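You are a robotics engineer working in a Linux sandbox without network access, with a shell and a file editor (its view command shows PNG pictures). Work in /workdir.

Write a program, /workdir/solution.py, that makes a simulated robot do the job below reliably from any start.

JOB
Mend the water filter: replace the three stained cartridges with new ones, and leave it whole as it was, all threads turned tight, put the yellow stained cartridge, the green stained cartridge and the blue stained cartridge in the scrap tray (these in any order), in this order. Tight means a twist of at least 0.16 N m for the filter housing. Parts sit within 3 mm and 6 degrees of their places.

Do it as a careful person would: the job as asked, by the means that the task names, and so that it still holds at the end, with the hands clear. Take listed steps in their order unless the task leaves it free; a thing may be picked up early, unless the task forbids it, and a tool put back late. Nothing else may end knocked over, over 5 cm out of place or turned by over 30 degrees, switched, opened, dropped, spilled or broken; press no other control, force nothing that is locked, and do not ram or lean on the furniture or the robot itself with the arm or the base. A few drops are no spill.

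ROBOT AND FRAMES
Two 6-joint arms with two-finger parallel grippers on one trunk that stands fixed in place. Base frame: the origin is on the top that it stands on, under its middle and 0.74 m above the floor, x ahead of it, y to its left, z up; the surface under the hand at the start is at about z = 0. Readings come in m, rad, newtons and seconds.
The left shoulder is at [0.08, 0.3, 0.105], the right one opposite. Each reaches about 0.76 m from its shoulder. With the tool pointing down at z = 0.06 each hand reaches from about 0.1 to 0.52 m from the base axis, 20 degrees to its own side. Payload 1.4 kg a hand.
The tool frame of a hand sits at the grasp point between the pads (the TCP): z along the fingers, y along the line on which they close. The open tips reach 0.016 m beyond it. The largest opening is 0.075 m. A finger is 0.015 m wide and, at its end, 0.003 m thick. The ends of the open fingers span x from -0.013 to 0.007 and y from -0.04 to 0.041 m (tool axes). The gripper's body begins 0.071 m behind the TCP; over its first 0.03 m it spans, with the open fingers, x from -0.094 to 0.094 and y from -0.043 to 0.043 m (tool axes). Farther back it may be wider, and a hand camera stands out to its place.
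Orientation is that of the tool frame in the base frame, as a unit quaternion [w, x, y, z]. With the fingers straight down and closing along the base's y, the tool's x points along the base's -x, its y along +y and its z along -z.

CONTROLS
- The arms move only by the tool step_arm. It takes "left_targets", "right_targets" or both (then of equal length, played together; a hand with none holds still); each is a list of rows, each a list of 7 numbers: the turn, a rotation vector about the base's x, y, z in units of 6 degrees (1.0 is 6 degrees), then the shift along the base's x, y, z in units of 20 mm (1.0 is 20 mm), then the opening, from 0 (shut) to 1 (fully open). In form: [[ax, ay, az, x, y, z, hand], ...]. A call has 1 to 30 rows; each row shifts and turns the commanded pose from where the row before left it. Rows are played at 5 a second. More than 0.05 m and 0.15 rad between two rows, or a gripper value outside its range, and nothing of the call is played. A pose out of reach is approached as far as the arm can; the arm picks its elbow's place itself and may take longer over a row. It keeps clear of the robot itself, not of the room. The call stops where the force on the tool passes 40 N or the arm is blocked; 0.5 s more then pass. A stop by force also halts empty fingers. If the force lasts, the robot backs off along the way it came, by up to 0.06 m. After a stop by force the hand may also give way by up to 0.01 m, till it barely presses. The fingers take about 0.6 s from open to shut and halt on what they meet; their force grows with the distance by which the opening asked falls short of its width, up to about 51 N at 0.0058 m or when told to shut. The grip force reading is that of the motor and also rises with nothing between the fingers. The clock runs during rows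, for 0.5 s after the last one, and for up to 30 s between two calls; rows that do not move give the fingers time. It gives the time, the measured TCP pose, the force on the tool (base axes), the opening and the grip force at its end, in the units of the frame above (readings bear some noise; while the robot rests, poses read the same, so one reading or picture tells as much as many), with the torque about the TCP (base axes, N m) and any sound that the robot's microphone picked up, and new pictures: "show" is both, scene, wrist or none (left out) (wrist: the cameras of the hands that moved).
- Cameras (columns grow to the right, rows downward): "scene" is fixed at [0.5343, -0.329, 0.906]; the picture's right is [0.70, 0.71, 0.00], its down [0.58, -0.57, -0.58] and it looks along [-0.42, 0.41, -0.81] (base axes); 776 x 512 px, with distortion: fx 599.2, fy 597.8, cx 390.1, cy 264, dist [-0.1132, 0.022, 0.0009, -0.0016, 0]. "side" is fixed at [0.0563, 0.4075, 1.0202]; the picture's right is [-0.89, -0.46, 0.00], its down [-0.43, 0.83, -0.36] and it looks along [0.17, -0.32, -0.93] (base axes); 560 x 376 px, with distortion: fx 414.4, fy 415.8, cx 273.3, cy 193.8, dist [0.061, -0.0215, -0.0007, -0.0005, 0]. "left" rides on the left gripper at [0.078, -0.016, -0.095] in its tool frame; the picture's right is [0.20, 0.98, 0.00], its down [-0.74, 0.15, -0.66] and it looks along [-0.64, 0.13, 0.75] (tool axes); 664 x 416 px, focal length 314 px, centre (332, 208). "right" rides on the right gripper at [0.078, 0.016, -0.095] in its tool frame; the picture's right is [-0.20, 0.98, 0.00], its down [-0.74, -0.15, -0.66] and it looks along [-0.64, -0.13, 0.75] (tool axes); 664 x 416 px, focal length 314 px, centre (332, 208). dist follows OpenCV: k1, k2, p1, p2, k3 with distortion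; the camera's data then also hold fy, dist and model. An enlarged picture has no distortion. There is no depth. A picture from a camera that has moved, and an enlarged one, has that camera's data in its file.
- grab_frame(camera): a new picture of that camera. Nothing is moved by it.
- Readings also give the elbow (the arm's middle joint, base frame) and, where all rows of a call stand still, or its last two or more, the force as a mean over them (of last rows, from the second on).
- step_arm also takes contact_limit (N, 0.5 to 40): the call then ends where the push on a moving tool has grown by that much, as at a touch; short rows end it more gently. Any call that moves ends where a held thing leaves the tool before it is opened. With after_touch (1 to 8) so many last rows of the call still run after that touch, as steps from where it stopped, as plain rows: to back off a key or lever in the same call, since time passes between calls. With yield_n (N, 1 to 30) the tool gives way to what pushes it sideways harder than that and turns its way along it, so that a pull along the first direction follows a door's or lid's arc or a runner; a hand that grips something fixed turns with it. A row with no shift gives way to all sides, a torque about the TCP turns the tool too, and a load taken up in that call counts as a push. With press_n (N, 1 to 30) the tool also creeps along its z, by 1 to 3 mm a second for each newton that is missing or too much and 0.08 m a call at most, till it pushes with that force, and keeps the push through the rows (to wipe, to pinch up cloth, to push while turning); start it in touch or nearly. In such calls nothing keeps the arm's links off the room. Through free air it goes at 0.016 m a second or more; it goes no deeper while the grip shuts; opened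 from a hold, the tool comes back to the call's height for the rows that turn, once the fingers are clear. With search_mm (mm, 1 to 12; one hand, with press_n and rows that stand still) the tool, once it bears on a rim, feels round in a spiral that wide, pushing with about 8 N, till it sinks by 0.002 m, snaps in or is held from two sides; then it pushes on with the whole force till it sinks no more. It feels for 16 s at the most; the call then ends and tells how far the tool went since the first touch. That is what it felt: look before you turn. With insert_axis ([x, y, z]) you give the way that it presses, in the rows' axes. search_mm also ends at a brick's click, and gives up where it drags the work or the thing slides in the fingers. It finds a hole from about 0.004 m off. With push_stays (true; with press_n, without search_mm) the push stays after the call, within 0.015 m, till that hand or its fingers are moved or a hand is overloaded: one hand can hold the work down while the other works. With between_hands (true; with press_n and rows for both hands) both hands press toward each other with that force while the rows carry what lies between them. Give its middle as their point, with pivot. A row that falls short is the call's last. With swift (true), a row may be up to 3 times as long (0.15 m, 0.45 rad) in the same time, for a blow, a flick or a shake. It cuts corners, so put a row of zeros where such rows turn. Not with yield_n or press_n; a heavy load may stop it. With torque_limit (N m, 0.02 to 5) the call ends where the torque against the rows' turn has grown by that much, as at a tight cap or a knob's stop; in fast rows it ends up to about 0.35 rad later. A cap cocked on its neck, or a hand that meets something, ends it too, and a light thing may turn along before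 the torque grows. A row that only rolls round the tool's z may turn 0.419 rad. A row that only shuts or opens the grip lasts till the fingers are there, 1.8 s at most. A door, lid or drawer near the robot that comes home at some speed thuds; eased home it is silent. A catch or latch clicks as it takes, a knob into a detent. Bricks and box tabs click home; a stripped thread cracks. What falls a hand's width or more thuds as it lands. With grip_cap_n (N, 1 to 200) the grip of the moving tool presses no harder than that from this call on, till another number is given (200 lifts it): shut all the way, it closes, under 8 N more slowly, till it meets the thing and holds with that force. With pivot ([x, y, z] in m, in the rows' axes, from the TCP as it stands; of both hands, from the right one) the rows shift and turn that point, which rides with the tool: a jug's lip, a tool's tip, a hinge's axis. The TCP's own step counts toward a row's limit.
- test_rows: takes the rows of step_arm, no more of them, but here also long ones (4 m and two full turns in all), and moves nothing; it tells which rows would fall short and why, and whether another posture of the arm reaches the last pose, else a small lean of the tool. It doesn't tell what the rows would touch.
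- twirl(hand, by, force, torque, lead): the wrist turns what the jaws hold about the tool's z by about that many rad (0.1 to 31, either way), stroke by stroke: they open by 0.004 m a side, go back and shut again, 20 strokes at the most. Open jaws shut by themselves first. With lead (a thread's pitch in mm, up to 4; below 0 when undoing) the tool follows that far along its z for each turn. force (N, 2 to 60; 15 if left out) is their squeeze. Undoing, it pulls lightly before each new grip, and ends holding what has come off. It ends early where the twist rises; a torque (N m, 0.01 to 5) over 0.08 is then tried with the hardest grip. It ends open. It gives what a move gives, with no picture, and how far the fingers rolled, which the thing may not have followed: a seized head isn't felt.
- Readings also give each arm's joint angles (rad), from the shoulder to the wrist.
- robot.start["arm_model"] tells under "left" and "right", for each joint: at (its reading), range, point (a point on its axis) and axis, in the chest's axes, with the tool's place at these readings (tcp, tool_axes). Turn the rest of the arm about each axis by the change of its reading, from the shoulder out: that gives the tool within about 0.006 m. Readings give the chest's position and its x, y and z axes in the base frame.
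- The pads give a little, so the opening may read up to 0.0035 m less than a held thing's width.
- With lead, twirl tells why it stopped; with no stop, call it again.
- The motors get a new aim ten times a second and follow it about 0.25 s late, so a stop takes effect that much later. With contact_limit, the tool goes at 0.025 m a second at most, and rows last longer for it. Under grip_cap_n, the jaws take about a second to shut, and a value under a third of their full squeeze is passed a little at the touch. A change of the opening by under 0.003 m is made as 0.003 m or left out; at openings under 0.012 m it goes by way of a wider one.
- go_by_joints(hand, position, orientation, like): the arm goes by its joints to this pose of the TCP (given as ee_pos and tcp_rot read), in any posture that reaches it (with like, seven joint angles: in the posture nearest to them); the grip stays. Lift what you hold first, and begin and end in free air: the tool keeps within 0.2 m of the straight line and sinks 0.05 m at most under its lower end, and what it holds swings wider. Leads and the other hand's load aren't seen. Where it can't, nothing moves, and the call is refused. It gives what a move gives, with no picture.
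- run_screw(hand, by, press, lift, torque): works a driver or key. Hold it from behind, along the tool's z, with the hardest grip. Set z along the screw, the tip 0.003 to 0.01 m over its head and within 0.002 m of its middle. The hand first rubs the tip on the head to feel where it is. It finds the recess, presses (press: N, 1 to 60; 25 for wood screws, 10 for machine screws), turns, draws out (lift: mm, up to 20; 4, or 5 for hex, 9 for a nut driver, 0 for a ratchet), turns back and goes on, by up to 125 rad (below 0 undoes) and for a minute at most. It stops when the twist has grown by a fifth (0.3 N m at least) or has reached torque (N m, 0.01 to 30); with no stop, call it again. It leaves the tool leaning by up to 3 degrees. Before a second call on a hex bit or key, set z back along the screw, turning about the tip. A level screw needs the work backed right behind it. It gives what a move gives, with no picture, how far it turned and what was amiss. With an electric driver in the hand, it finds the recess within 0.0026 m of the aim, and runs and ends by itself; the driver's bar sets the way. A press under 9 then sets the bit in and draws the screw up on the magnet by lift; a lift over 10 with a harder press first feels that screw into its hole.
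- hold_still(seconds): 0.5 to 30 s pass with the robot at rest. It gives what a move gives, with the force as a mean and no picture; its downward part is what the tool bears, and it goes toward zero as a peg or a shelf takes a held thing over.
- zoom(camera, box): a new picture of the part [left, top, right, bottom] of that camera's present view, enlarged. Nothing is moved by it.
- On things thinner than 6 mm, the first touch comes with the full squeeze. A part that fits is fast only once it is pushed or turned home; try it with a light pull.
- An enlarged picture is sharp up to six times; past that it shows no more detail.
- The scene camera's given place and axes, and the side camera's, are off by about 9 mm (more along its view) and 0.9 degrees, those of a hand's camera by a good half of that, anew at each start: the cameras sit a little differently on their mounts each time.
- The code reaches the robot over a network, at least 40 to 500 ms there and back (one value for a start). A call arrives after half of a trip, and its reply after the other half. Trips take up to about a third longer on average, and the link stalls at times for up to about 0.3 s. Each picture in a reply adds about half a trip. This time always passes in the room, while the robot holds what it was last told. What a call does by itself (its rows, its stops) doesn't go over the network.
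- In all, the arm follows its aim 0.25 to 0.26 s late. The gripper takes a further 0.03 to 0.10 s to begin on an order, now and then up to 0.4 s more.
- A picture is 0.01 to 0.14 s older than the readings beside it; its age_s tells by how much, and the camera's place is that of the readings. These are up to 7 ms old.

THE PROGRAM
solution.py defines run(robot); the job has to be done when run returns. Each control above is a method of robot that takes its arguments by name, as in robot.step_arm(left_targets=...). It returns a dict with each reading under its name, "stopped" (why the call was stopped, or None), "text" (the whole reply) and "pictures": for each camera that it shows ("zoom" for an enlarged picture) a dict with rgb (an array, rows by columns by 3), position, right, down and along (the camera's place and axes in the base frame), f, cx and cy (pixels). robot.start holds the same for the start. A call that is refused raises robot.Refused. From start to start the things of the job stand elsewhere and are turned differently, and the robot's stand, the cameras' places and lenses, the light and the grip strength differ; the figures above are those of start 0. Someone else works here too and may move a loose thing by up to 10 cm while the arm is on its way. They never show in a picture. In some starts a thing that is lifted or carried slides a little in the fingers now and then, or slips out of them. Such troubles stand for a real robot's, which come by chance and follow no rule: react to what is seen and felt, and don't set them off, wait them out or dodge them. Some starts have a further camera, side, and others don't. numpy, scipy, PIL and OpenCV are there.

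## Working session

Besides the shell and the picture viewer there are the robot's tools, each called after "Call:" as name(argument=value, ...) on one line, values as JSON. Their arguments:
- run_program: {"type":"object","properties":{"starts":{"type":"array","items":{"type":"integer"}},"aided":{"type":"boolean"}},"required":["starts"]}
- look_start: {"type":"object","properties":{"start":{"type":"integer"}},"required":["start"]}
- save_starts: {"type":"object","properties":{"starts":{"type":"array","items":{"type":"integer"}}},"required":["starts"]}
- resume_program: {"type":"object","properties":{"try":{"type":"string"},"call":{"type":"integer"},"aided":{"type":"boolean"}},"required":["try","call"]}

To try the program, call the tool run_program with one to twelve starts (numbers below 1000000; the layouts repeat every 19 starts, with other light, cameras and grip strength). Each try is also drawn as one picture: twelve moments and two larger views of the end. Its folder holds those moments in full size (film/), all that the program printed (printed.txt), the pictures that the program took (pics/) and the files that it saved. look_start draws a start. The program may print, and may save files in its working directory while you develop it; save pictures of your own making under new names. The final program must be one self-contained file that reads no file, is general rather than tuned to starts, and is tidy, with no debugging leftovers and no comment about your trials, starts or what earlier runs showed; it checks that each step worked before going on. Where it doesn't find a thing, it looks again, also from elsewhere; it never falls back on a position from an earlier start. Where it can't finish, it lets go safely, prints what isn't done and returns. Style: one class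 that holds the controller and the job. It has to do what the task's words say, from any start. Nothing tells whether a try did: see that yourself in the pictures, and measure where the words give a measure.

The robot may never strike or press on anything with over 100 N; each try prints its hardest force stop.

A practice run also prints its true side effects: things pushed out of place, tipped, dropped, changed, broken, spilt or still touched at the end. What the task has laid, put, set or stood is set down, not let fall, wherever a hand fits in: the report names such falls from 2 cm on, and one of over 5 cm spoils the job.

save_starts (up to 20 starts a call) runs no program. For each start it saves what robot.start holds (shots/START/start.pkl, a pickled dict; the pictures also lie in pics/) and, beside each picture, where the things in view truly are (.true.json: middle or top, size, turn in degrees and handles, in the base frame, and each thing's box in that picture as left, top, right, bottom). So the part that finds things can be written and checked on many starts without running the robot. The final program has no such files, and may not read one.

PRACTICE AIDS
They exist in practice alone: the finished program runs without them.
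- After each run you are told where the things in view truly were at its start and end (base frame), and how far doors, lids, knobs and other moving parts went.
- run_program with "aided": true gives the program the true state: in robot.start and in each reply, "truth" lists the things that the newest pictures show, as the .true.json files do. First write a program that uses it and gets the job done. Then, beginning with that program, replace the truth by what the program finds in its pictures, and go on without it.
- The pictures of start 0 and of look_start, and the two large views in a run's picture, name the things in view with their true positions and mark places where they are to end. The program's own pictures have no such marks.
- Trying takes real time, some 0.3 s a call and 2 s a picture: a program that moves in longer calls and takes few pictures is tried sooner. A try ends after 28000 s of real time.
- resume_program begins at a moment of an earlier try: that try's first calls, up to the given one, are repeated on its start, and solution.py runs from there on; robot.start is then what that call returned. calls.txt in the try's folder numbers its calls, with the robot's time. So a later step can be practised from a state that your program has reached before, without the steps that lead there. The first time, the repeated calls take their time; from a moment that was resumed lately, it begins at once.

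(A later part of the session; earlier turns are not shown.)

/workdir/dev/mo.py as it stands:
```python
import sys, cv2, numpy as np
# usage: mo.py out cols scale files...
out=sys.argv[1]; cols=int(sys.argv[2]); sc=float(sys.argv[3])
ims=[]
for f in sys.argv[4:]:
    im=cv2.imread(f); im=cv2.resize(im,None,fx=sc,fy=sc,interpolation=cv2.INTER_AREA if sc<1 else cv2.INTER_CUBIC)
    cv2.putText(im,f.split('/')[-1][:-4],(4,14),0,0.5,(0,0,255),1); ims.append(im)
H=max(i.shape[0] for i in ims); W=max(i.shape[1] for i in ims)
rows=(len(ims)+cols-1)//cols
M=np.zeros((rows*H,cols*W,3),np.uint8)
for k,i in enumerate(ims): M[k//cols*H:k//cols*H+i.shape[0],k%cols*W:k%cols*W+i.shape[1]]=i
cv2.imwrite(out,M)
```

```bash
cd /workdir && sed -n 1,420p src/d_class.py
```

```text
class FilterMender:
    """The controller and the job. A RuntimeError is a setback, after which the job is resumed."""

    def __init__(self, robot):
        self.robot, self.reading = robot, robot.start
        self.random = np.random.default_rng(0)
        self.arms = [Record(name=name, side=side, model=np.zeros(18), sights=[], tips=None,
                            lag=usual_lags(), gap=FULL_GAP, load=None, grasp=None,
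                            first_grasp=None, rest=None) for name, side in SIDES.items()]
        for arm in self.arms:
            arm.first = arm.command = self.motors(arm)
        self.cameras = {name: Record(turn=np.eye(3), shift=np.zeros(3), doubt=FIXED_DOUBT,
                                     first=None)
                        for name in ('scene', 'side') if name in robot.start['pictures']}
        self.centre = self.row = self.tray = self.working = None
        self.filter_misses = 0
        self.housings, self.stained, self.new = ({
            colour: make_thing(name.format(colour), colour, bands(colour), depth)
            for colour in COLOURS} for name, bands, depth in (
                ('the housing of the {} station', lambda colour: HOUSING_BANDS, .013),
                ('the {} stained cartridge', partial(cartridge_bands, pleats='brown'), .022),
                ('the new {} cartridge', partial(cartridge_bands, pleats='pale'), .022)))
        self.things = [*self.housings.values(), *self.stained.values(), *self.new.values()]
        for housing in self.housings.values():
            housing.free, housing.tight = False, True

    # ------------------------------------------------------------ readings and controls

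    def call(self, control, **arguments):
        try:
            reply = getattr(self.robot, control)(**arguments)
        except self.robot.Refused as refusal:
            raise RuntimeError(f'{control} was refused: {refusal}') from refusal
        if 'left_joint angles' in reply:
            self.reading = reply
        return reply

    def read(self, arm, name):
        return np.array(self.reading[f'{arm.name}_{name}'], float)

    def motors(self, arm):
        return np.delete(self.read(arm, 'joint angles'), 2)

    def angles(self, arm):
        """The angles of the links, which trail their motors by the backlash."""
        q = self.motors(arm)
        return q + BACKLASH * np.clip((q - arm.command) / .008, -1, 1)

    def pose(self, arm):
        return true_pose(arm.side, self.angles(arm), arm.model)[:2]

    def send(self, arm, commands, **options):
        """Play commanded joint angles as rows; tells whether they all ran."""
        commands = np.vstack([arm.command, *commands])
        places, axes, _ = forward(arm.side, commands)
        rows, opening = [], arm.gap / FULL_GAP
        for i in range(1, len(commands)):
            spin, shift = turn_vector(axes[i] @ axes[i - 1].T), places[i] - places[i - 1]
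            count = int(max(np.linalg.norm(spin) / .145, np.linalg.norm(shift) / .048)) + 1
            rows += [[*(np.r_[spin / (6 * DEG), shift / .02] / count).tolist(), opening]] * count
        rows += [[0.] * 6 + [opening]] * (1 if rows else 2)
        arm.command, arm.rest = commands[-1], None
        for first in range(0, len(rows), 30):
            reply = self.call('step_arm', **{f'{arm.name}_targets': rows[first:first + 30]},
                              **options)
            if reply['stopped'] or 'out of reach' in reply['text']:
                self.realign(arm)
                if reply['stopped'] and not options:
                    raise RuntimeError(f"the {arm.name} arm was {reply['stopped']}")
                return False
        return True

    def realign(self, arm):
        """Set the commanded pose to the measured one, so that it is known again."""
        arm.command, self.working = self.motors(arm), arm
        self.call('go_by_joints', hand=arm.name, position=self.read(arm, 'ee_pos').tolist(),
                  orientation=self.read(arm, 'tcp_rot').tolist(),
                  like=self.read(arm, 'joint angles').tolist())

    def drive(self, arm, path, learn=.5, **options):
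        """Follow joint angles, each command leading by the lag that friction gives its joint."""
        if arm is not self.working:
            self.realign(arm)
        start = anchor = self.angles(arm)
        lead, way, commands = arm.command - anchor, np.zeros(6), []
        for q in path:
            going = (way * (q - anchor) > 0) | (np.abs(q - anchor) > .003)
            start = np.where(going & (way * (q - anchor) < 0), anchor, start)
            way, anchor = np.where(going, np.sign(q - anchor), way), np.where(going, q, anchor)
            lead = np.where(going, np.where(way > 0, arm.lag[1], arm.lag[0]), lead)
            commands.append(np.clip(anchor + lead, JOINT_LOW + .005, JOINT_HIGH - .005))
        done = self.send(arm, commands, **options)
        for joint in np.flatnonzero(np.abs(anchor - start) > .006) if done else ():
            lag = np.clip((arm.command - self.angles(arm))[joint] * way[joint], -.01, .05)
            known = arm.lag[int(way[joint] > 0)]
            known[joint] += learn * (lag * way[joint] - known[joint])
        return done

    def straight(self, arm, start, end, step=.015, swing=.08):
        """Joint angles along the straight way between two poses."""
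        spin, shift = turn_vector(end[1] @ start[1].T), end[0] - start[0]
        t = eased(int(max(np.linalg.norm(shift) / step, np.linalg.norm(spin) / swing)) + 1)[:, None]
        path = true_angles(arm.side, start[0] + t * shift, turn(t * spin) @ start[1], arm.model)
        if joint_margin(path).min() < 0:
            raise RuntimeError(f'the {arm.name} arm cannot reach along its way')
        return path

    def line(self, arm, place, axes, step=.015, swing=.08, **options):
        return self.drive(arm, self.straight(arm, self.pose(arm), (place, axes), step, swing),
                          **options)

    def approach(self, arm, place, axes, tolerance):
        """Come down to a pose by a run-up, repeated until the lags it learns put the tool there."""
        goal = true_angles(arm.side, place, axes, arm.model)
        back = true_angles(arm.side, place + .015 * UP, axes, arm.model) - goal
        back[[0, 4, 5]] = 1e-6
        start = goal + np.sign(back) * np.maximum(np.abs(back), RUN_UP)
        point = arm.grasp.foot if arm.load else np.zeros(3)
        for _ in range(4):
            lead_in = self.straight(arm, self.pose(arm), true_pose(arm.side, start, arm.model))
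            self.drive(arm, [*lead_in, start, *start + np.outer(eased(4), goal - start)], learn=.9)
            now, turned = self.pose(arm)
            miss = now - place + (turned - axes) @ point
            if np.linalg.norm(miss * [1, 1, .5]) < tolerance:
                break

    def set_fingers(self, arm, gap):
        arm.gap = gap
        self.send(arm, [])

    def holds(self, arm, thing):
        return (abs(self.read(arm, 'finger_gap') - 2 * thing.radius + .001) < .003
                and self.read(arm, 'finger_force') > 6)

    def grip(self, arm, thing):
        self.set_fingers(arm, 2 * thing.radius - SQUEEZE)
        if not self.holds(arm, thing):
            self.set_fingers(arm, arm.gap)
        if not self.holds(arm, thing):
            raise RuntimeError(f'the fingers did not get hold of {thing.name}')

    # ------------------------------------------------------------ what stands where

    def station(self, colour):
        return self.centre + (COLOURS.index(colour) - 1) * STATION_PITCH * heading(self.row)

    def placed(self, *but):
        return [thing for thing in self.things if thing.site not in (None, 'hand')
                and not any(thing is other for other in but)]

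    def filter_parts(self):
        return ([ring(colour, self.station(colour)) for colour in COLOURS]
                + [housing for housing in self.housings.values() if housing.tight])

    def blinds(self, *but):
        """Everything that may hide something else from a camera."""
        necks = [part([(.025, 0, NECK_HEIGHT, 'white')], self.station(c)) for c in COLOURS]
        return self.placed(*but) + necks

    def robot_base(self):
        return np.mean([arm.model[6:9] for arm in self.arms], 0) * [1, 1, 0]

    def solids(self, *but):
        """Everything that stands on the table; the leaflet leans behind the filter."""
        base = self.robot_base()
        found = [column(base, .05, .12), column(base, .025, 1)]
        found += [column(base + arm_base(arm.side) * [1, 1, 0], .05, .16) for arm in self.arms]
        found += [column(t.foot, t.radius, t.length, t.axis) for t in self.placed(*but)]
        if self.centre is not None:
            axes, origin = about(2, self.row), self.centre * [1, 1, 0]
            found += [solid(origin + axes @ centre, half, radius, axes @ about(0, lean))
                      for centre, half, radius, lean in FILTER_SOLIDS]
        if self.tray:
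            axes = about(2, self.tray.angle)
            for i, sign in product((0, 1), (-1, 1)):
                centre = self.tray.centre + sign * TRAY_HALF[i] * axes[:, i] + TRAY_RIM / 2 * UP
                half = np.r_[np.where(np.arange(2) == i, .002, TRAY_HALF), TRAY_RIM / 2]
                found.append(solid(centre, half, 0, axes))
        return found

    def clearance(self, arm, q, but=(), loaded=True, gap=FULL_GAP):
        """For each posture: the least distance of the arm, and of its load, from anything."""
        place, axes, joints = true_pose(arm.side, q, arm.model)
        balls = hand_balls(arm.side, gap)
        if arm.load and loaded:
            balls = np.vstack([balls, load_balls(arm.grasp)])
        points = place[..., None, :] + balls[:, :3] @ np.swapaxes(axes, -1, -2)
        other = self.robot_base() + arm_base(-arm.side) * [1, 1, 0]
        solids = self.solids(*but) + [column(other, .1, .5)]
        upper, offset = joints[..., 1:2, :] - joints[..., :1, :], points - joints[..., :1, :]
        along = np.clip((offset * upper).sum(-1) / (upper * upper).sum(-1), 0, 1)
        girth = .04 + .021 * ramp(along, .3, .12)
        upper_arm = np.linalg.norm(offset - along[..., None] * upper, axis=-1) - girth
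        table = points[..., 2] + .008 * (np.arange(len(balls)) < 2)
        nearest = np.min([distance(points, solids), table, upper_arm], 0)
        forearm = distance(forearm_points(arm.side, q, joints), solids) - .045
        return np.minimum((nearest - balls[:, 3]).min(-1), forearm.min(-1))

    # ------------------------------------------------------------ travelling

    def route(self, arm, goal):
        """Joint angles of start, two waypoints and goal of a short way that keeps clear."""
        start = self.angles(arm)
        ends = self.clearance(arm, np.array([start, goal]))
        t = np.linspace(0, 3, 37)[:, None]
        blend = np.maximum(1 - np.abs(t - np.arange(4)), 0)
        mean = start + np.outer([.25, .75], goal - start)
        spread, best = np.outer([1, 1], [.2, .2, .25, .25, .15, .15]), None
        for count in (1, 60, 50, 50, 40, 40):
            noise = self.random.normal(size=(count, 2, 6)) + self.random.normal(size=(count, 1, 6))
            noise[0] = 0
            routes = np.concatenate([np.tile(start, (count, 1, 1)), mean + .7 * spread * noise,
                                     np.tile(goal, (count, 1, 1))], 1)
            q = blend @ routes
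            steps = np.linalg.norm(np.diff(q, axis=1), axis=-1)
            gone = np.cumsum(steps, 1)
            wanted = np.minimum(ends[0] + .04 * gone, ends[1] + .04 * (gone[:, -1:] - gone))
            wanted = np.minimum(wanted, .025)
            lack = np.maximum(wanted - self.clearance(arm, q[:, 1:]) - .002, 0).max(1)
            limit = np.minimum(joint_margin(routes[:, 1:3]).min(1) - .05, 0)
            cost = gone[:, -1] + 150 * lack - 30 * limit
            order = np.argsort(cost)
            if best is None or cost[order[0]] < best[0]:
                best = cost[order[0]], lack[order[0]], routes[order[0]]
            if count == 1 and best[1] == 0:
                return np.array([start, goal])
            if count > 1:
                mean, spread = best[2][1:3], .7 * spread
        if best[1] > .012:
            raise RuntimeError(f'the {arm.name} arm finds no clear way')
        return best[2]

    def travel(self, arm, goal):
        route = self.route(arm, goal)
        gone = np.r_[0, np.cumsum(np.abs(np.diff(route, axis=0)).max(1) + 1e-6)]
        t = gone[-1] * eased(int(gone[-1] / .075) + 2)
        self.drive(arm, np.column_stack([np.interp(t, gone, angles) for angles in route.T]))
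        if arm.load and not self.holds(arm, arm.load):
            raise RuntimeError(f'{arm.load.name} slipped out of the fingers')
        if np.linalg.norm(self.pose(arm)[0] - true_pose(arm.side, goal, arm.model)[0]) > .024:
            raise RuntimeError(f'the {arm.name} arm met something on its way')

    def rest(self, arm, outward=REST_TURNS[0], reach=.23):
        """Fold the arm above everything; turned outward, it is in nobody's way."""
        if arm.rest != outward:
            azimuth = arm.side * outward
            place = arm_base(arm.side) + reach * heading(azimuth) + .125 * UP
            self.travel(arm, inverse(arm.side, place, attitude(azimuth, 25 * DEG)))
            arm.rest = outward

    def make_room(self, arm):
        for other in self.arms:
            if other is not arm:
                self.rest(other)

    # ------------------------------------------------------------ the fixed cameras

    def fixed_view(self, name, **zoom):
        reply = self.call('zoom' if zoom else 'grab_frame', camera=name, **zoom)
        camera = self.cameras[name]
        view = make_view(reply['pictures']['zoom' if zoom else name], camera.doubt, name)
        view.eye, view.axes = camera.turn @ view.eye + camera.shift, camera.turn @ view.axes
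        if camera.first is None:
            camera.first = view.rgb
        view.blinds = [link for arm in self.arms
                       for link in link_parts(arm.side, self.angles(arm), arm.model)]
        return view

    def enlarged(self, view, target, half):
        """The part of a fixed camera's view round the target; a hand camera is near enough."""
        if view.name not in self.cameras:
            return view
        size = np.array(view.rgb.shape[1::-1])
        reach = half * view.focal[0] / np.linalg.norm(target - view.eye) * size / size[1]
        reach = np.minimum(reach, size / 2 - 1)
        centre = np.clip(project(view, target), reach, size - reach)
        return self.fixed_view(view.name, box=[int(x) for x in (*centre - reach, *centre + reach)])

    def survey(self):
        """Lists of views of the table: by the fixed cameras past the arms, then by the hands."""
        for outward in REST_TURNS:
            for arm in self.arms:
                self.rest(arm, outward)
            yield [self.fixed_view(name) for name in self.cameras]
        for arm, outward in product(self.arms, SWEEP_TURNS + self.random.uniform(-.2, .2)):
            self.make_room(arm)
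            self.rest(arm, outward, .19)
            yield [self.hand_view(arm)]

    def set_filter(self, centre, row):
        """Move the filter in the mind, and with it all that stands on its stations."""
        if self.centre is not None:
            axes = about(2, row - self.row)
            for thing in (thing for thing in self.things if thing.site == 'station'):
                thing.foot = centre + axes @ (thing.foot - self.centre)
                thing.axis = axes @ thing.axis
        self.centre, self.row = np.r_[centre[:2], DECK], row

    def find_filter(self):
        self.filter_misses, closed = 0, [housing.tight for housing in self.housings.values()]
        for views in self.survey():
            found = []
            for view in views:
                _, centre, row = sight_filter(view)
                if centre is None:
                    continue
                seen = fit(self.enlarged(view, centre + .05 * UP, .15),
                           whole_filter(centre, row, closed), FILTER_SHIFTS[2], wide=True)
                if proves_filter(seen):
                    found.append((seen.edges * seen.score * -view.axes[2, 2], seen.parts))
            if found:
                break
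        else:
            raise RuntimeError('the filter was not found')
        self.set_filter(*filter_place(max(found, key=lambda pair: pair[0])[1]))
        for thing in (*self.housings.values(), *self.stained.values()):
            if thing.foot is None:
                thing.foot, thing.site, thing.seated = self.station(thing.colour), 'station', True
        self.correct_cameras()

    def correct_cameras(self):
        """Correct the poses of the fixed cameras by how the filter looks to them."""
        for views in islice(self.survey(), len(REST_TURNS)):
            for whole in (view for view in views if view.doubt == FIXED_DOUBT):
                view = self.enlarged(whole, self.centre + .05 * UP, .17)
                seen = fit(view, self.filter_parts(), FILTER_SHIFTS[1], wide=True)
                if seen.edges > 100 and min(seen.share, seen.score) > .6:
                    camera, (there, row) = self.cameras[view.name], filter_place(seen.parts)
                    spin = about(2, self.row - row)
                    camera.turn = spin @ seen.view.axes @ view.axes.T
                    camera.shift = (self.centre + spin @ (seen.view.eye - there)
                                    - camera.turn @ view.eye)
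                    camera.doubt = CORRECTED_DOUBT
            if all(camera.doubt == CORRECTED_DOUBT for camera in self.cameras.values()):
                break

    def find_tray(self):
        for views in self.survey():
            score, centre, angle = max((sight_tray(view, self.blinds()) for view in views),
                                       key=lambda found: found[0])
            if score > .5:
                self.tray = Record(centre=centre, angle=angle)
                if self.seek_tray(self.nearest_arm(centre)):
                    return
        raise RuntimeError('the scrap tray was not found')

    def candidates(self, view, thing, centre, half):
        """The best few (score, part) for where the thing may stand or, once moved, lie."""
        others, solids = self.blinds(thing), self.solids(thing)
        spots = grid(centre * [1, 1, 0], half, .005)
        spots[:, 2] = self.floor(spots)
        lying, changed, found = [], np.ones(view.rgb.shape[:2], np.float32), []
        if thing.foot is not None:
            lying = heading(SPINS if thing.bands is HOUSING_BANDS else SPINS[:12])
        if thing.bands is HOUSING_BANDS and view.name in self.cameras:
            changed = changes(view.rgb, self.cameras[view.name].first)
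        for (height, axes), on_deck in product(((thing.length / 2, [UP]), (thing.radius, lying)),
                                               (False, True)):
            centres = spots[(spots[:, 2] > TRAY_FLOOR) == on_deck] + height * UP
            centres = centres[distance(centres, solids) > thing.radius - .008]
            found += [(score * (1 - .3 * on_deck), item) for axis in axes for score, item
                      in sightings(view, thing.bands, centres, axis, others, changed)]
        best = []
        for score, item in sorted(found, key=lambda pair: -pair[0]):
            if score > .45 and not any(np.linalg.norm(middle(item) - middle(other)) < .03
                                       and upright(item) == upright(other) for _, other in best):
                best.append((score, item))
        return best[:4]

    def examine(self, view, thing, guess):
        """How well, from 0 to 1, the thing fits near the guess, and the part that fits best."""
        score, share = (.45, .28) if self.in_tray(middle(guess)) else (.62, .45)
        guesses, freedom = [guess], ON_TABLE
        if not upright(guess) or guess.foot[2] > DECK / 2:
            freedom = ANYHOW
        if not upright(guess) and thing.bands is HOUSING_BANDS:
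            guesses.append(centred(thing.bands, middle(guess), -guess.axis))
        twins = [middle(other) for other in self.placed(thing) if other.length == thing.length]
        for wide in (False, True):
            fits = [fit(view, [item], freedom, self.blinds(thing), wide) for item in guesses]
            seen = max(fits, key=lambda seen: seen.score + seen.share + .06 * (seen is fits[0]))
            taken = any(np.linalg.norm(middle(seen.parts[0]) - twin) < .025 for twin in twins)
            if seen.score > score and seen.share > share and seen.edges > 25 and not taken:
                return seen.score * seen.share, seen.parts[0]
        return 0, None

    def settle(self, thing, findings):
        """Take the best of the findings to be the thing; tells whether there was any."""
        quality, item = max(findings, key=lambda found: found[0], default=(0, None))
        if quality:
            thing.foot, thing.axis, thing.seated = item.foot, item.axis, False
            thing.site = 'tray' if self.in_tray(middle(item)) else 'table'
            thing.fallen = not upright(item) or item.foot[2] > DECK / 2
            if item.axis[2] > .95 and np.linalg.norm(item.foot - self.seat(thing).foot) < .025:
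                thing.site, thing.fallen = 'station', False
        return quality > 0

    def floor(self, places):
        """The height of the surface at the places: table, tray or the filter's deck."""
        centre, half, _, _ = FILTER_SOLIDS[0]
        local = (places - self.centre) @ about(2, self.row) - centre
        return DECK * (np.abs(local) < half)[..., :2].all(-1) + TRAY_FLOOR * self.in_tray(places)

    def in_tray(self, places, margin=0.):
        if not self.tray:
            return np.zeros(places.shape[:-1], bool)
        local = (places - self.tray.centre) @ about(2, self.tray.angle)
        return (np.abs(local[..., :2]) < TRAY_HALF - margin).all(-1)

    def find_things(self):
        """Find every thing whose place is not known; a close look has to confirm each."""
        unsure = [thing for thing in self.things if thing.site is None]
        for thing in (thing for thing in unsure if thing.foot is not None):
            seat = self.seat(thing)
            if np.linalg.norm((thing.foot - seat.foot)[:2]) < .1:
                thing.site, thing.foot, thing.axis, thing.fallen = 'station', seat.foot, UP, False
                if self.seek(self.nearest_arm(seat.foot), thing):
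                    return
```

```bash
cd /workdir && python dev/mo.py /tmp/m1.png 3 1 runs/050_start129/pics/561_scene.png runs/050_start129/pics/562_side.png runs/050_start129/pics/552_left.png runs/050_start129/film/06_1021s.png runs/050_start129/pics/606_scene.png runs/050_start129/pics/607_side.png
```

```text
(no output)
```

View /tmp/m1.png

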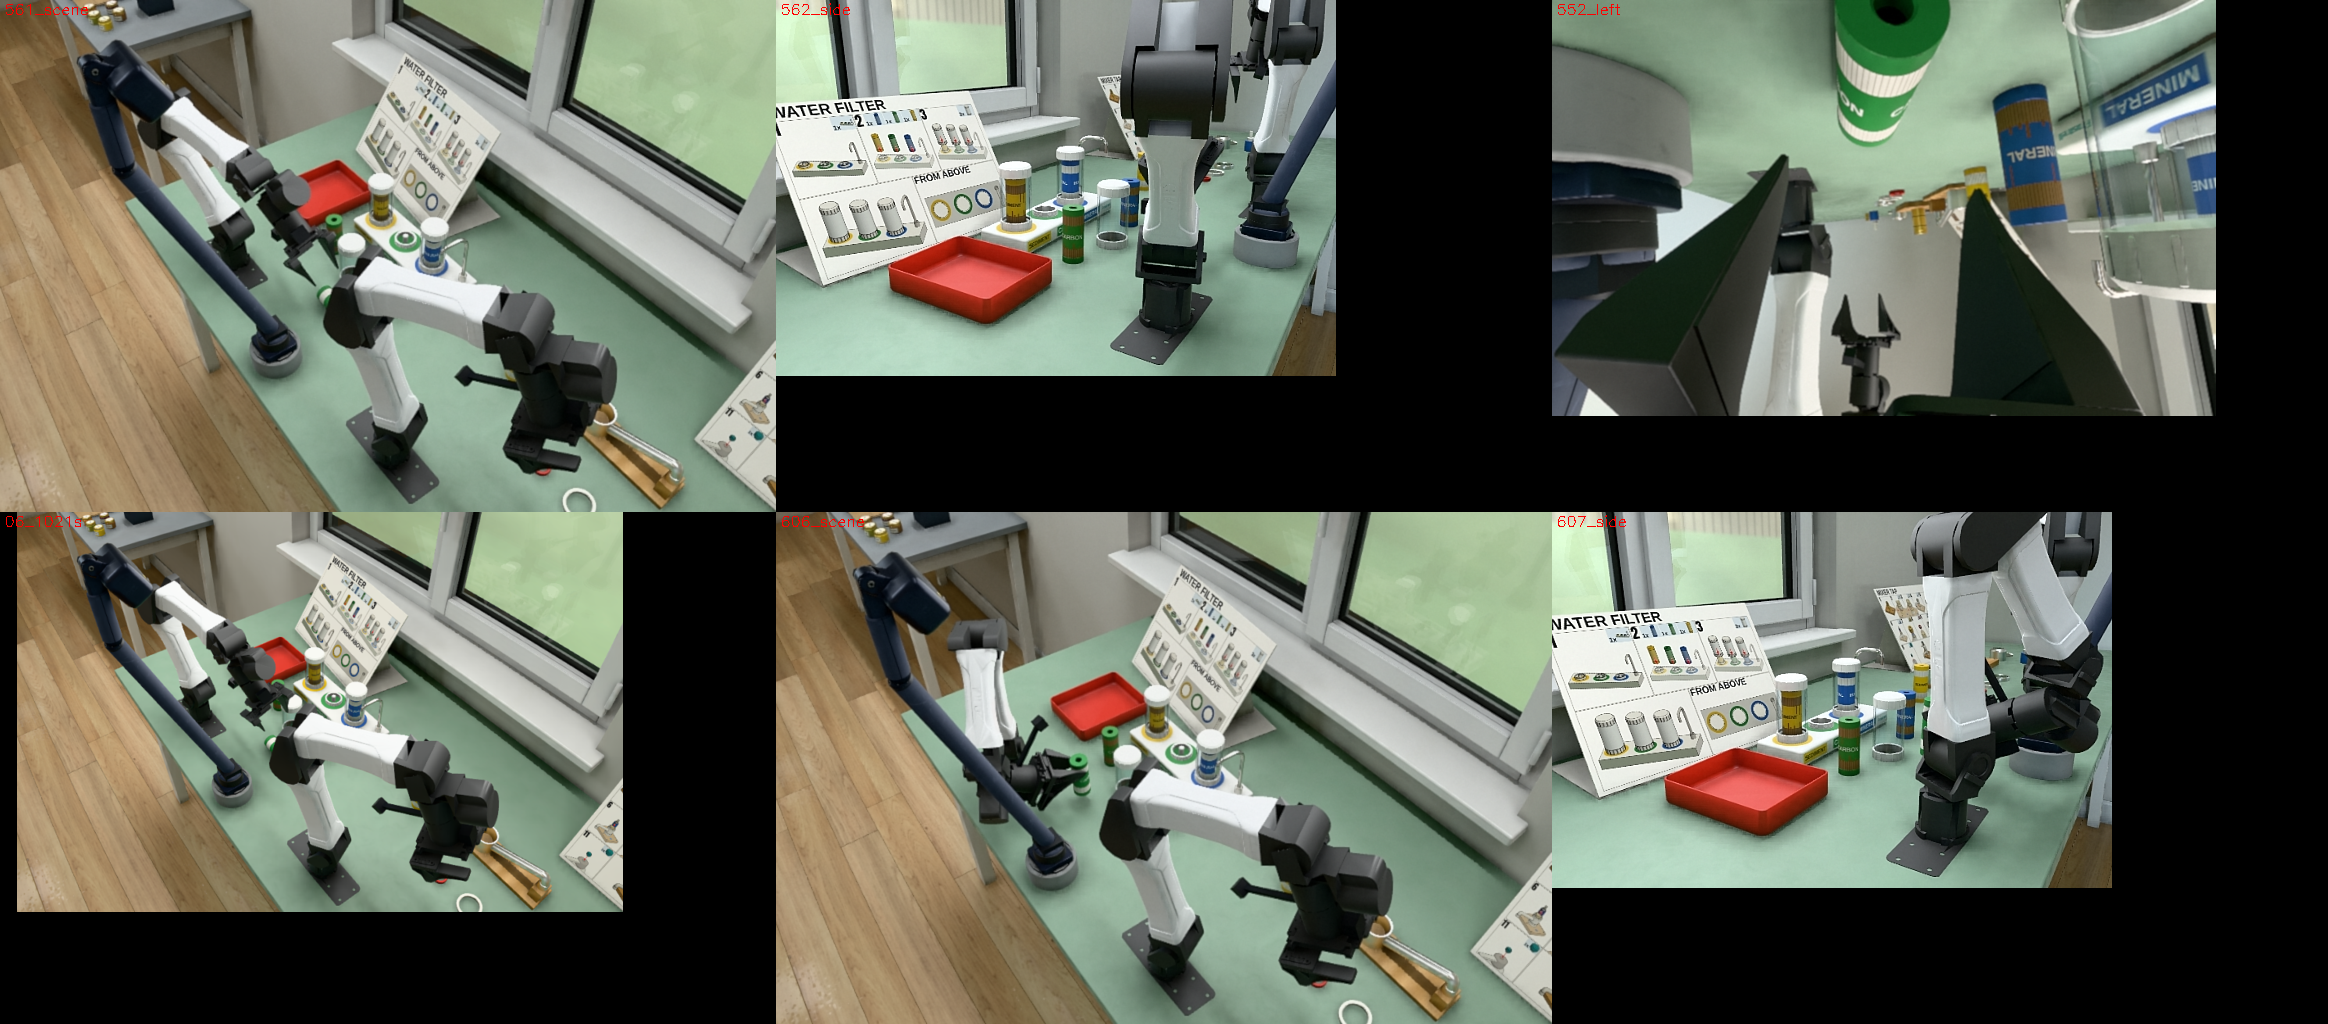

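```bash
cd /workdir && sed -n 420,800p src/d_class.py
```

```text
                    return
        for views in self.survey():
            for thing in (thing for thing in unsure if thing.site is None):
                guesses = sorted(((score, view, guess) for view in views for score, guess
                                  in self.candidates(view, thing, TABLE_MIDDLE, TABLE_HALF)),
                                 key=lambda found: -found[0])
                findings = [self.examine(self.enlarged(view, middle(item), .15), thing, item)
                            for score, view, item in guesses[:5] if score > .75 * guesses[0][0]]
                self.settle(thing, findings)
            if all(thing.site for thing in unsure):
                unsure = [thing for thing in sorted(unsure, key=lambda thing: -thing.foot[1])
                          if not self.seek(self.nearest_arm(middle(thing)), thing)]
            if not unsure:
                return
        missing = next(thing for thing in unsure if thing.site is None)
        raise RuntimeError(f'{missing.name} was not found')

    def nearest_arm(self, place):
        return min(self.arms, key=lambda arm: .15 * bool(arm.load)
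                   + abs(np.linalg.norm(place - arm_base(arm.side)) - .35))

    # ------------------------------------------------------------ the hand cameras

    def hand_view(self, arm):
        """A picture from the hand, placed by the arm's model; a load is measured in it too."""
        picture = self.call('grab_frame', camera=arm.name)['pictures'][arm.name]
        view = make_view(picture, HAND_DOUBTS[(len(arm.sights) + 4) // 5], arm.name)
        (place, axes), (eye, optics) = self.pose(arm), camera_mount(arm.side, arm.model)
        view.eye, view.axes = place + axes @ eye, axes @ optics
        fingers = finger_parts(self.read(arm, 'finger_gap'))
        view.blinds = [carried(item, place, axes) for item in fingers]
        if arm.load:
            self.measure_load(arm, view)
            view.blinds.append(carried(arm.grasp, place, axes))
        return view

    def viewpoints(self, arm, points, blinds, room=.02, along=None):
        """Postures near the points, and how well the hand camera sees them from each.

        If a direction is given, it is better to look along it, either way.
        """
        draw, centre = partial(self.random.uniform, size=700), points.mean(0)
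        radial = np.arctan2(*(centre - arm_base(arm.side))[1::-1])
        azimuth = radial + draw(-1, 1) * draw(.3, 1.7)
        tilt = draw(0, .65)
        if arm.load:
            tilt = np.arctan2(-arm.grasp.axis[0], -arm.grasp.axis[2]) + draw(-.25, .1)
        place = centre - draw(-.03, .2)[:, None] * heading(azimuth + draw(-.6, .6))
        place[:, 2] = draw(.14, .27)
        axes = attitude(azimuth, tilt)
        q = true_angles(arm.side, place, axes, arm.model)
        usable = joint_margin(q) > .08
        usable[usable] = self.clearance(arm, q[usable]) > room
        place, axes, (eye, optics) = place[usable], axes[usable], camera_mount(arm.side, arm.model)
        local = (points - place[:, None]) @ axes
        sight = (local - eye) @ optics
        shown = (np.abs(sight[..., :2]) < sight[..., 2:] * [.95, .6]).all(-1)
        shown &= ~hidden(local, eye, finger_parts(arm.gap) + ([arm.grasp] if arm.load else []))
        eyes = place + axes @ eye
        shown &= ~hidden(np.broadcast_to(points, local.shape), eyes[:, None], blinds)
        if not shown.any():
            raise RuntimeError(f'the {arm.name} hand finds no place to look from')
        slant = 1 if along is None else ramp(np.abs(unit(eyes - centre) @ along), -.2, .75)
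        return q[usable], slant * (shown * ramp(sight[..., 2], .7, .22)).mean(1)

    def look(self, arm, points, blinds, near, visited, along=None):
        """Take a picture of the points from a posture like near and unlike those visited."""
        self.make_room(arm)
        q, shown = self.viewpoints(arm, points, blinds, along=along)
        merit = shown - (0 if near is None else .25 * np.linalg.norm(q - near, axis=1))
        for old in visited:
            merit -= .5 * ramp(np.linalg.norm(q - old, axis=1), .7, 0)
        visited.append(q[merit.argmax()])
        self.travel(arm, visited[-1])
        return self.hand_view(arm)

    def calibrate(self, arm):
        """Learn the arm's errors from views of the filter in postures that differ widely."""
        self.make_room(arm)
        parts, visited = self.filter_parts(), []
        brightest = self.robot.start['pictures'][arm.name]['rgb'].max(2)
        while len(arm.sights) < 6:
            if len(visited) > 11:
                arm.sights, arm.model, self.filter_misses = [], np.zeros(18), len(visited)
                raise RuntimeError(f'the {arm.name} hand camera does not see the filter')
            q, shown = self.viewpoints(arm, marks(parts), [], .04 if arm.sights else .055)
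            novelty = np.min([np.linalg.norm(q - old, axis=1) for old in visited] or [0 * shown], 0)
            merit = np.minimum(shown, .65) + .3 * np.minimum(novelty, 1.5) * (len(arm.sights) > 0)
            high = true_pose(arm.side, q, arm.model)[0][:, 2] > .17
            visited.append(q[(merit + .1 * shown + .2 * np.minimum(novelty, .5) + high).argmax()])
            self.travel(arm, visited[-1])
            view = self.hand_view(arm)
            brightest = np.maximum(brightest, view.rgb.max(2))
            tips = fingertips(brightest, arm.side)
            arm.tips = None if tips is None else (tips - view.centre) / view.focal
            seen = fit(view, parts, STILL, self.blinds(*parts), wide=True)
            if proves_filter(seen):
                floor = camera_spread(seen.pivot - seen.view.eye, (.1 * DEG, .0005))
                spread = np.linalg.inv(seen.certainty + np.eye(6)) + floor
                arm.sights.append((self.angles(arm), seen.view.eye, seen.view.axes, seen.pivot,
                                   np.linalg.cholesky(np.linalg.inv(spread)).T))
                self.solve_model(arm)

    def solve_model(self, arm):
        q, eyes, optics, pivots, weights = map(np.array, zip(*arm.sights))
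        levers = np.einsum('nj,nji->ni', pivots - eyes, optics)
        first = forward(arm.side, arm.first)[0]

        def misses(model):
            place, axes, _ = true_pose(arm.side, q, model)
            eye, mount = camera_mount(arm.side, model)
            seem = np.c_[turn_vector(axes @ mount @ optics.transpose(0, 2, 1)),
                         place + np.einsum('nij,nj->ni', axes, eye + levers @ mount.T) - pivots]
            found = [model / MODEL_SPREAD, np.einsum('nij,nj->ni', weights, seem).ravel(),
                     (true_pose(arm.side, arm.first, model)[0] - first) / [.025, .025, .012]]
            if arm.tips is not None:
                sight = (FINGERTIP + np.outer([-1, 1], [0, .039, 0]) - eye) @ mount
                found.append((sight[:, :2] / sight[:, 2:] - arm.tips).ravel() / .002)
            return np.concatenate(found)

        arm.model = least_squares(misses, arm.model, x_scale=MODEL_SPREAD, loss='soft_l1',
                                  f_scale=2., max_nfev=25).x

    def measure_filter(self, view, close=False):
        """Update the filter's place; gives the view as corrected by it, or None.

        From close by, only the rings are trusted.
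        """
        parts = self.filter_parts()[:3 if close else None]
        for wide in (False,) if close else (False, True):
            seen = fit(view, parts, FILTER_SHIFTS[2 * wide], self.blinds(*parts), wide)
            if seen.share > .5 and (seen.edges > 20 if close else
                                    seen.edges > 50 and seen.score > .6):
                self.set_filter(*filter_place(seen.parts))
                self.filter_misses = 0
                return seen.view
        self.filter_misses += not close
        return None

    def measure(self, view, thing):
        """Update the thing's place from a view of a hand camera; tells whether it was seen."""
        if thing.site != 'station':
            findings = [self.examine(view, thing, thing)]
            if findings[0][0] < .5:
                findings += [self.examine(view, thing, guess) for _, guess
                             in self.candidates(view, thing, middle(thing), .14)]
            return self.settle(thing, findings) and (thing.site != 'station'
                                                     or self.measure(view, thing))
        view = self.measure_filter(view)
        if view is None:
            return False
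        for wide in (False, True):
            seen = fit(view, [thing], ON_STATION, self.blinds(thing), wide)
            if seen.edges > 30 and seen.share > .45 and seen.score > .55:
                thing.foot, thing.axis = seen.parts[0].foot, seen.parts[0].axis
                offset = thing.foot - self.station(thing.colour)
                thing.seated = (np.hypot(*offset[:2]) < .004 and thing.axis[2] > np.cos(4 * DEG)
                                and offset[2] < self.seat_height(thing) + .003)
                return True
        return False

    def seat_height(self, thing):
        return THREAD_RISE if thing.bands is HOUSING_BANDS else 0.

    def station_marks(self, colour):
        rings = [ring(other, self.station(other)) for other in (*COLOURS, colour)]
        return marks(rings + [housing for housing in self.housings.values() if housing.tight])[::2]

    def seek(self, arm, thing, near=None):
        """Measure a thing with the hand camera, from up to three places; tells if it was seen."""
        points, visited = marks([thing]), []
        blinds = [other for other in self.placed(thing) if other.site != 'station']
        if thing.site == 'station':
            points = np.vstack([points, points, self.station_marks(thing.colour)])
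        else:
            blinds = self.placed(thing)
        along = thing.axis if thing.fallen and near is None else None
        for _ in range(3):
            if self.measure(self.look(arm, points, blinds, near, visited, along), thing):
                return True
        if not (thing.tight or thing.site == 'station' and self.filter_misses > 2):
            thing.site, thing.seated = None, False
        return False

    def inspect(self, arm, thing, near=None):
        if not self.seek(arm, thing, near):
            raise RuntimeError(f'{thing.name} is not where it was')

    def check(self, arm, thing):
        """A last look from just above a thing; gives the small shift that it shows."""
        seen = fit(self.hand_view(arm), [thing], NEARBY, self.blinds(thing))
        if seen.sought > 40 and seen.share < .35 and seen.score < .85:
            raise RuntimeError(f'{thing.name} has been moved')
        before = thing.foot
        if seen.edges > 30:
            thing.foot = seen.parts[0].foot
        return thing.foot - before

    def measure_tray(self, view):
        """Update the tray's place from a view of a hand camera; tells whether it was seen.

        If it has been moved, all that it holds has to be found again.
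        """
        score, centre, angle = sight_tray(view, self.blinds(), self.tray)
        if score > .6:
            if np.linalg.norm(centre - self.tray.centre) > .025:
                self.forget_scrap()
            self.tray = Record(centre=centre, angle=angle)
        return score > .6

    def forget_scrap(self):
        for thing in (thing for thing in self.things if thing.site == 'tray'):
            thing.site = None

    def tray_rim(self):
        top = grid(TRAY_RIM * UP, TRAY_HALF + .001, .02) @ about(2, self.tray.angle).T
        return self.tray.centre + top[~self.in_tray(self.tray.centre + top, .01)]

    def seek_tray(self, arm, near=None):
        """Measure the tray with the hand camera, from up to three places; tells if it was seen."""
        rim, visited = self.tray_rim(), []
        if not any(self.measure_tray(self.look(arm, rim, self.placed(), near, visited))
                   for _ in range(3)):
            self.tray = None
            self.forget_scrap()
        return bool(self.tray)

    def measure_load(self, arm, view):
        """Update how the load lies in the fingers, unless it still fits as it was last seen."""
        place, axes = self.pose(arm)
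        view = Record(**{**vars(view), 'doubt': (.02 * DEG, .0001)})
        fits = [fit(view, [carried(arm.grasp, place, axes)], STILL)]
        for grasp, slack in ((arm.grasp, 1), (arm.first_grasp, 2), (arm.first_grasp, 3.5)):
            fits.append(fit(view, [carried(grasp, place, axes)], slack * IN_FINGERS, (), slack > 1,
                            axes, place))
            if any(seen.edges > 30 and min(seen.share, seen.score) > .55 for seen in fits):
                break
        trust = 0 if arm.grasp is arm.first_grasp else .15
        seen = max(fits, key=lambda seen: seen.share + .5 * seen.score + trust * (seen is fits[0]))
        if seen is not fits[0] and seen.edges > 30 and seen.share > .45:
            arm.grasp = seen_from(seen.parts[0], place, axes)

    # ------------------------------------------------------------ planning grasps

    def rise(self, thing, site):
        """How far the thing has to go straight up to be free, and the open hand to be above it."""
        if site == 'station' and thing.bands is HOUSING_BANDS:
            return CARTRIDGE_LENGTH + .012 - THREAD_RISE
        return .06

    def ways(self, arm, thing, grasp, target, rise, gap=None):
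        """Tool poses that have the grasped thing at the target, for each spin, with their merit."""
        axes = frame(target.axis) @ about(2, SPINS) @ frame(grasp.axis).T
        place = target.foot - axes @ grasp.foot
        heights = np.outer([0, rise / 2, rise], UP)[:, None]
        q = true_angles(arm.side, place + heights, axes, arm.model)
        merit = ramp(joint_margin(q).min(0), .05, .2)
        usable = merit > 0
        if usable.any():
            low = self.clearance(arm, q[:2, usable], [thing], False, gap or thing.opening).min(0)
            room = np.minimum(low, self.clearance(arm, q[2, usable], [thing], False))
            merit[usable] = np.minimum(merit[usable], ramp(room, .003, .022))
        merit *= 1 - .15 * np.abs(q[0, :, 4] - np.pi / 2) - .08 * np.abs(q[0, :, 5])
        return place, axes, q[2], merit

    def best_way(self, arm, thing, grasp, target, site):
        rise = self.rise(thing, site)
        place, axes, hover, merit = self.ways(arm, thing, grasp, target, rise)
        i = merit.argmax()
        if merit[i] <= 0:
            raise RuntimeError(f'the {arm.name} hand has no room for {thing.name}')
        return Record(place=place[i], axes=axes[i], hover=hover[i], above=place[i] + rise * UP)

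    def merits(self, thing, target, site):
        """For each arm and grasp: how well the thing can be taken from the target or put there."""
        rise = self.rise(thing, site)
        return np.array([[self.ways(arm, thing, grasp, target, rise)[3].max() * (1 - .02 * rank)
                          for rank, grasp in enumerate(grasps(thing))] for arm in self.arms])

    def seat(self, thing):
        return part(thing.bands, self.station(thing.colour) + self.seat_height(thing) * UP)

    def tray_places(self, thing):
        """Places in the tray, those first that have room around them and leave most to the rest."""
        axes = about(2, self.tray.angle)
        feet = self.tray.centre + grid(TRAY_FLOOR * UP, TRAY_HALF - .043, .018) @ axes.T
        others = [middle(other) for other in self.placed(thing)]
        room = np.linalg.norm((feet[:, None] - others)[..., :2], axis=-1).min(1)
        far = np.linalg.norm(feet - self.centre, axis=1)
        order = np.argsort(-np.minimum(room, .075) - .05 * far)
        return [part(thing.bands, feet[i]) for i in order if room[i] > .05]

    def table_places(self, thing):
        """Bare places on the table, those first that have room around them and are near."""
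        feet = grid(TABLE_MIDDLE, (.25, .45), .025)
        free = np.any([bare(self.fixed_view(name), feet, thing.radius + .015)
                       for name in self.cameras], 0)
        room = distance(feet + .02 * UP, self.solids(thing)) - thing.radius
        ahead = (feet - self.centre) @ heading(self.row + np.pi / 2)
        reach = np.min([np.linalg.norm((feet - arm_base(arm.side))[:, :2], axis=1)
                        for arm in self.arms], 0)
        cost = (np.linalg.norm(feet - self.station(thing.colour), axis=1)
                + [5, 2, 2] @ np.maximum([.07 - room, .22 - reach, .14 - ahead], 0))
        free &= (room > .025) & ~self.in_tray(feet, -.03) & (ahead > -.05)
        return [part(thing.bands, feet[i]) for i in np.argsort(cost) if free[i]]

    def plan(self, thing, targets, site, onward=None):
        """The (merit, arm, grasp, target) for a transfer; onward are the next goal's merits."""
        holder = [arm for arm in self.arms if arm.load is thing]
        source = None if holder else self.merits(thing, thing, thing.site)
        best = (0, None, None, None)
        for rank, target in enumerate(targets[:60]):
            if best[0] > .8 - .015 * rank:
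                break
            there = self.merits(thing, target, site)
            if holder:
                arm, grasp = holder[0], holder[0].grasp
                merit = self.ways(arm, thing, grasp, target, self.rise(thing, site))[3].max()
            else:
                both = np.minimum(source, there) + .01 * (source + there) * (source * there > 0)
                i, k = np.unravel_index(both.argmax(), both.shape)
                merit, arm, grasp = both[i, k], self.arms[i], grasps(thing)[k]
            if onward is not None:
                merit = min(merit, .05 + np.minimum(there, onward).max())
            if merit * (1 - .01 * rank) > best[0]:
                best = (merit * (1 - .01 * rank), arm, grasp, target)
        return best

    # ------------------------------------------------------------ handling

    def pick(self, arm, thing, grasp):
        if arm.load is thing:
            return
        self.inspect(arm, thing, self.best_way(arm, thing, grasp, thing, thing.site).hover)
        way = self.best_way(arm, thing, grasp, thing, thing.site)
        self.travel(arm, true_angles(arm.side, way.place + .055 * UP, way.axes, arm.model))
        shift, arm.gap = self.check(arm, thing), thing.opening
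        self.approach(arm, way.place + shift, way.axes, .002)
        self.grip(arm, thing)
        grasp = seen_from(thing, *self.pose(arm))
        grasp.foot[1] -= (grasp.foot - (grasp.foot @ grasp.axis) * grasp.axis)[1]
        if thing.site == 'station' and thing.bands is HOUSING_BANDS:
            thing.free = self.comes_up(arm, way.axes)
            if not thing.free:
                raise RuntimeError(f'{thing.name} is still on its thread')
        arm.load, arm.grasp, arm.first_grasp = thing, grasp, grasp
        thing.site, thing.seated = 'hand', False
        self.line(arm, way.above, way.axes, step=.01, learn=.3)
        if not self.holds(arm, thing):
            raise RuntimeError(f'{thing.name} slipped out of the fingers')

    def comes_up(self, arm, axes):
        """Pull lightly; tells whether what the fingers hold follows."""
        before = self.pose(arm)[0]
        for pull in (.011, .016, .021):
            self.line(arm, before + pull * UP, axes, step=.005, learn=0)
            risen = self.pose(arm)[0][2] - before[2] > .3 * pull
            if risen or self.read(arm, 'contact_force')[2] < -8:
                break
        return risen

    def load_height(self, arm, target):
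        """How far the foot of the load still is above the target."""
        return (carried(arm.grasp, *self.pose(arm)).foot - target.foot)[2]

    def lower(self, arm, way, target):
        """Let the load down until it sinks no more."""
        height = np.inf
        for push in (.002, .006, .01, .014):
            self.line(arm, way.place - push * UP, way.axes, step=.005, learn=0)
            before, height = height, self.load_height(arm, target)
            if before - height < .0015:
                break
        if height > .007:
            raise RuntimeError(f'{arm.load.name} does not come down')

    def release(self, arm, way, target, site):
        thing, left = arm.load, carried(arm.grasp, *self.pose(arm))
        self.set_fingers(arm, thing.opening)
        thing.foot, thing.axis, thing.site, arm.load = left.foot, target.axis, site, None
        self.line(arm, way.place + .06 * UP, way.axes, step=.01)
```

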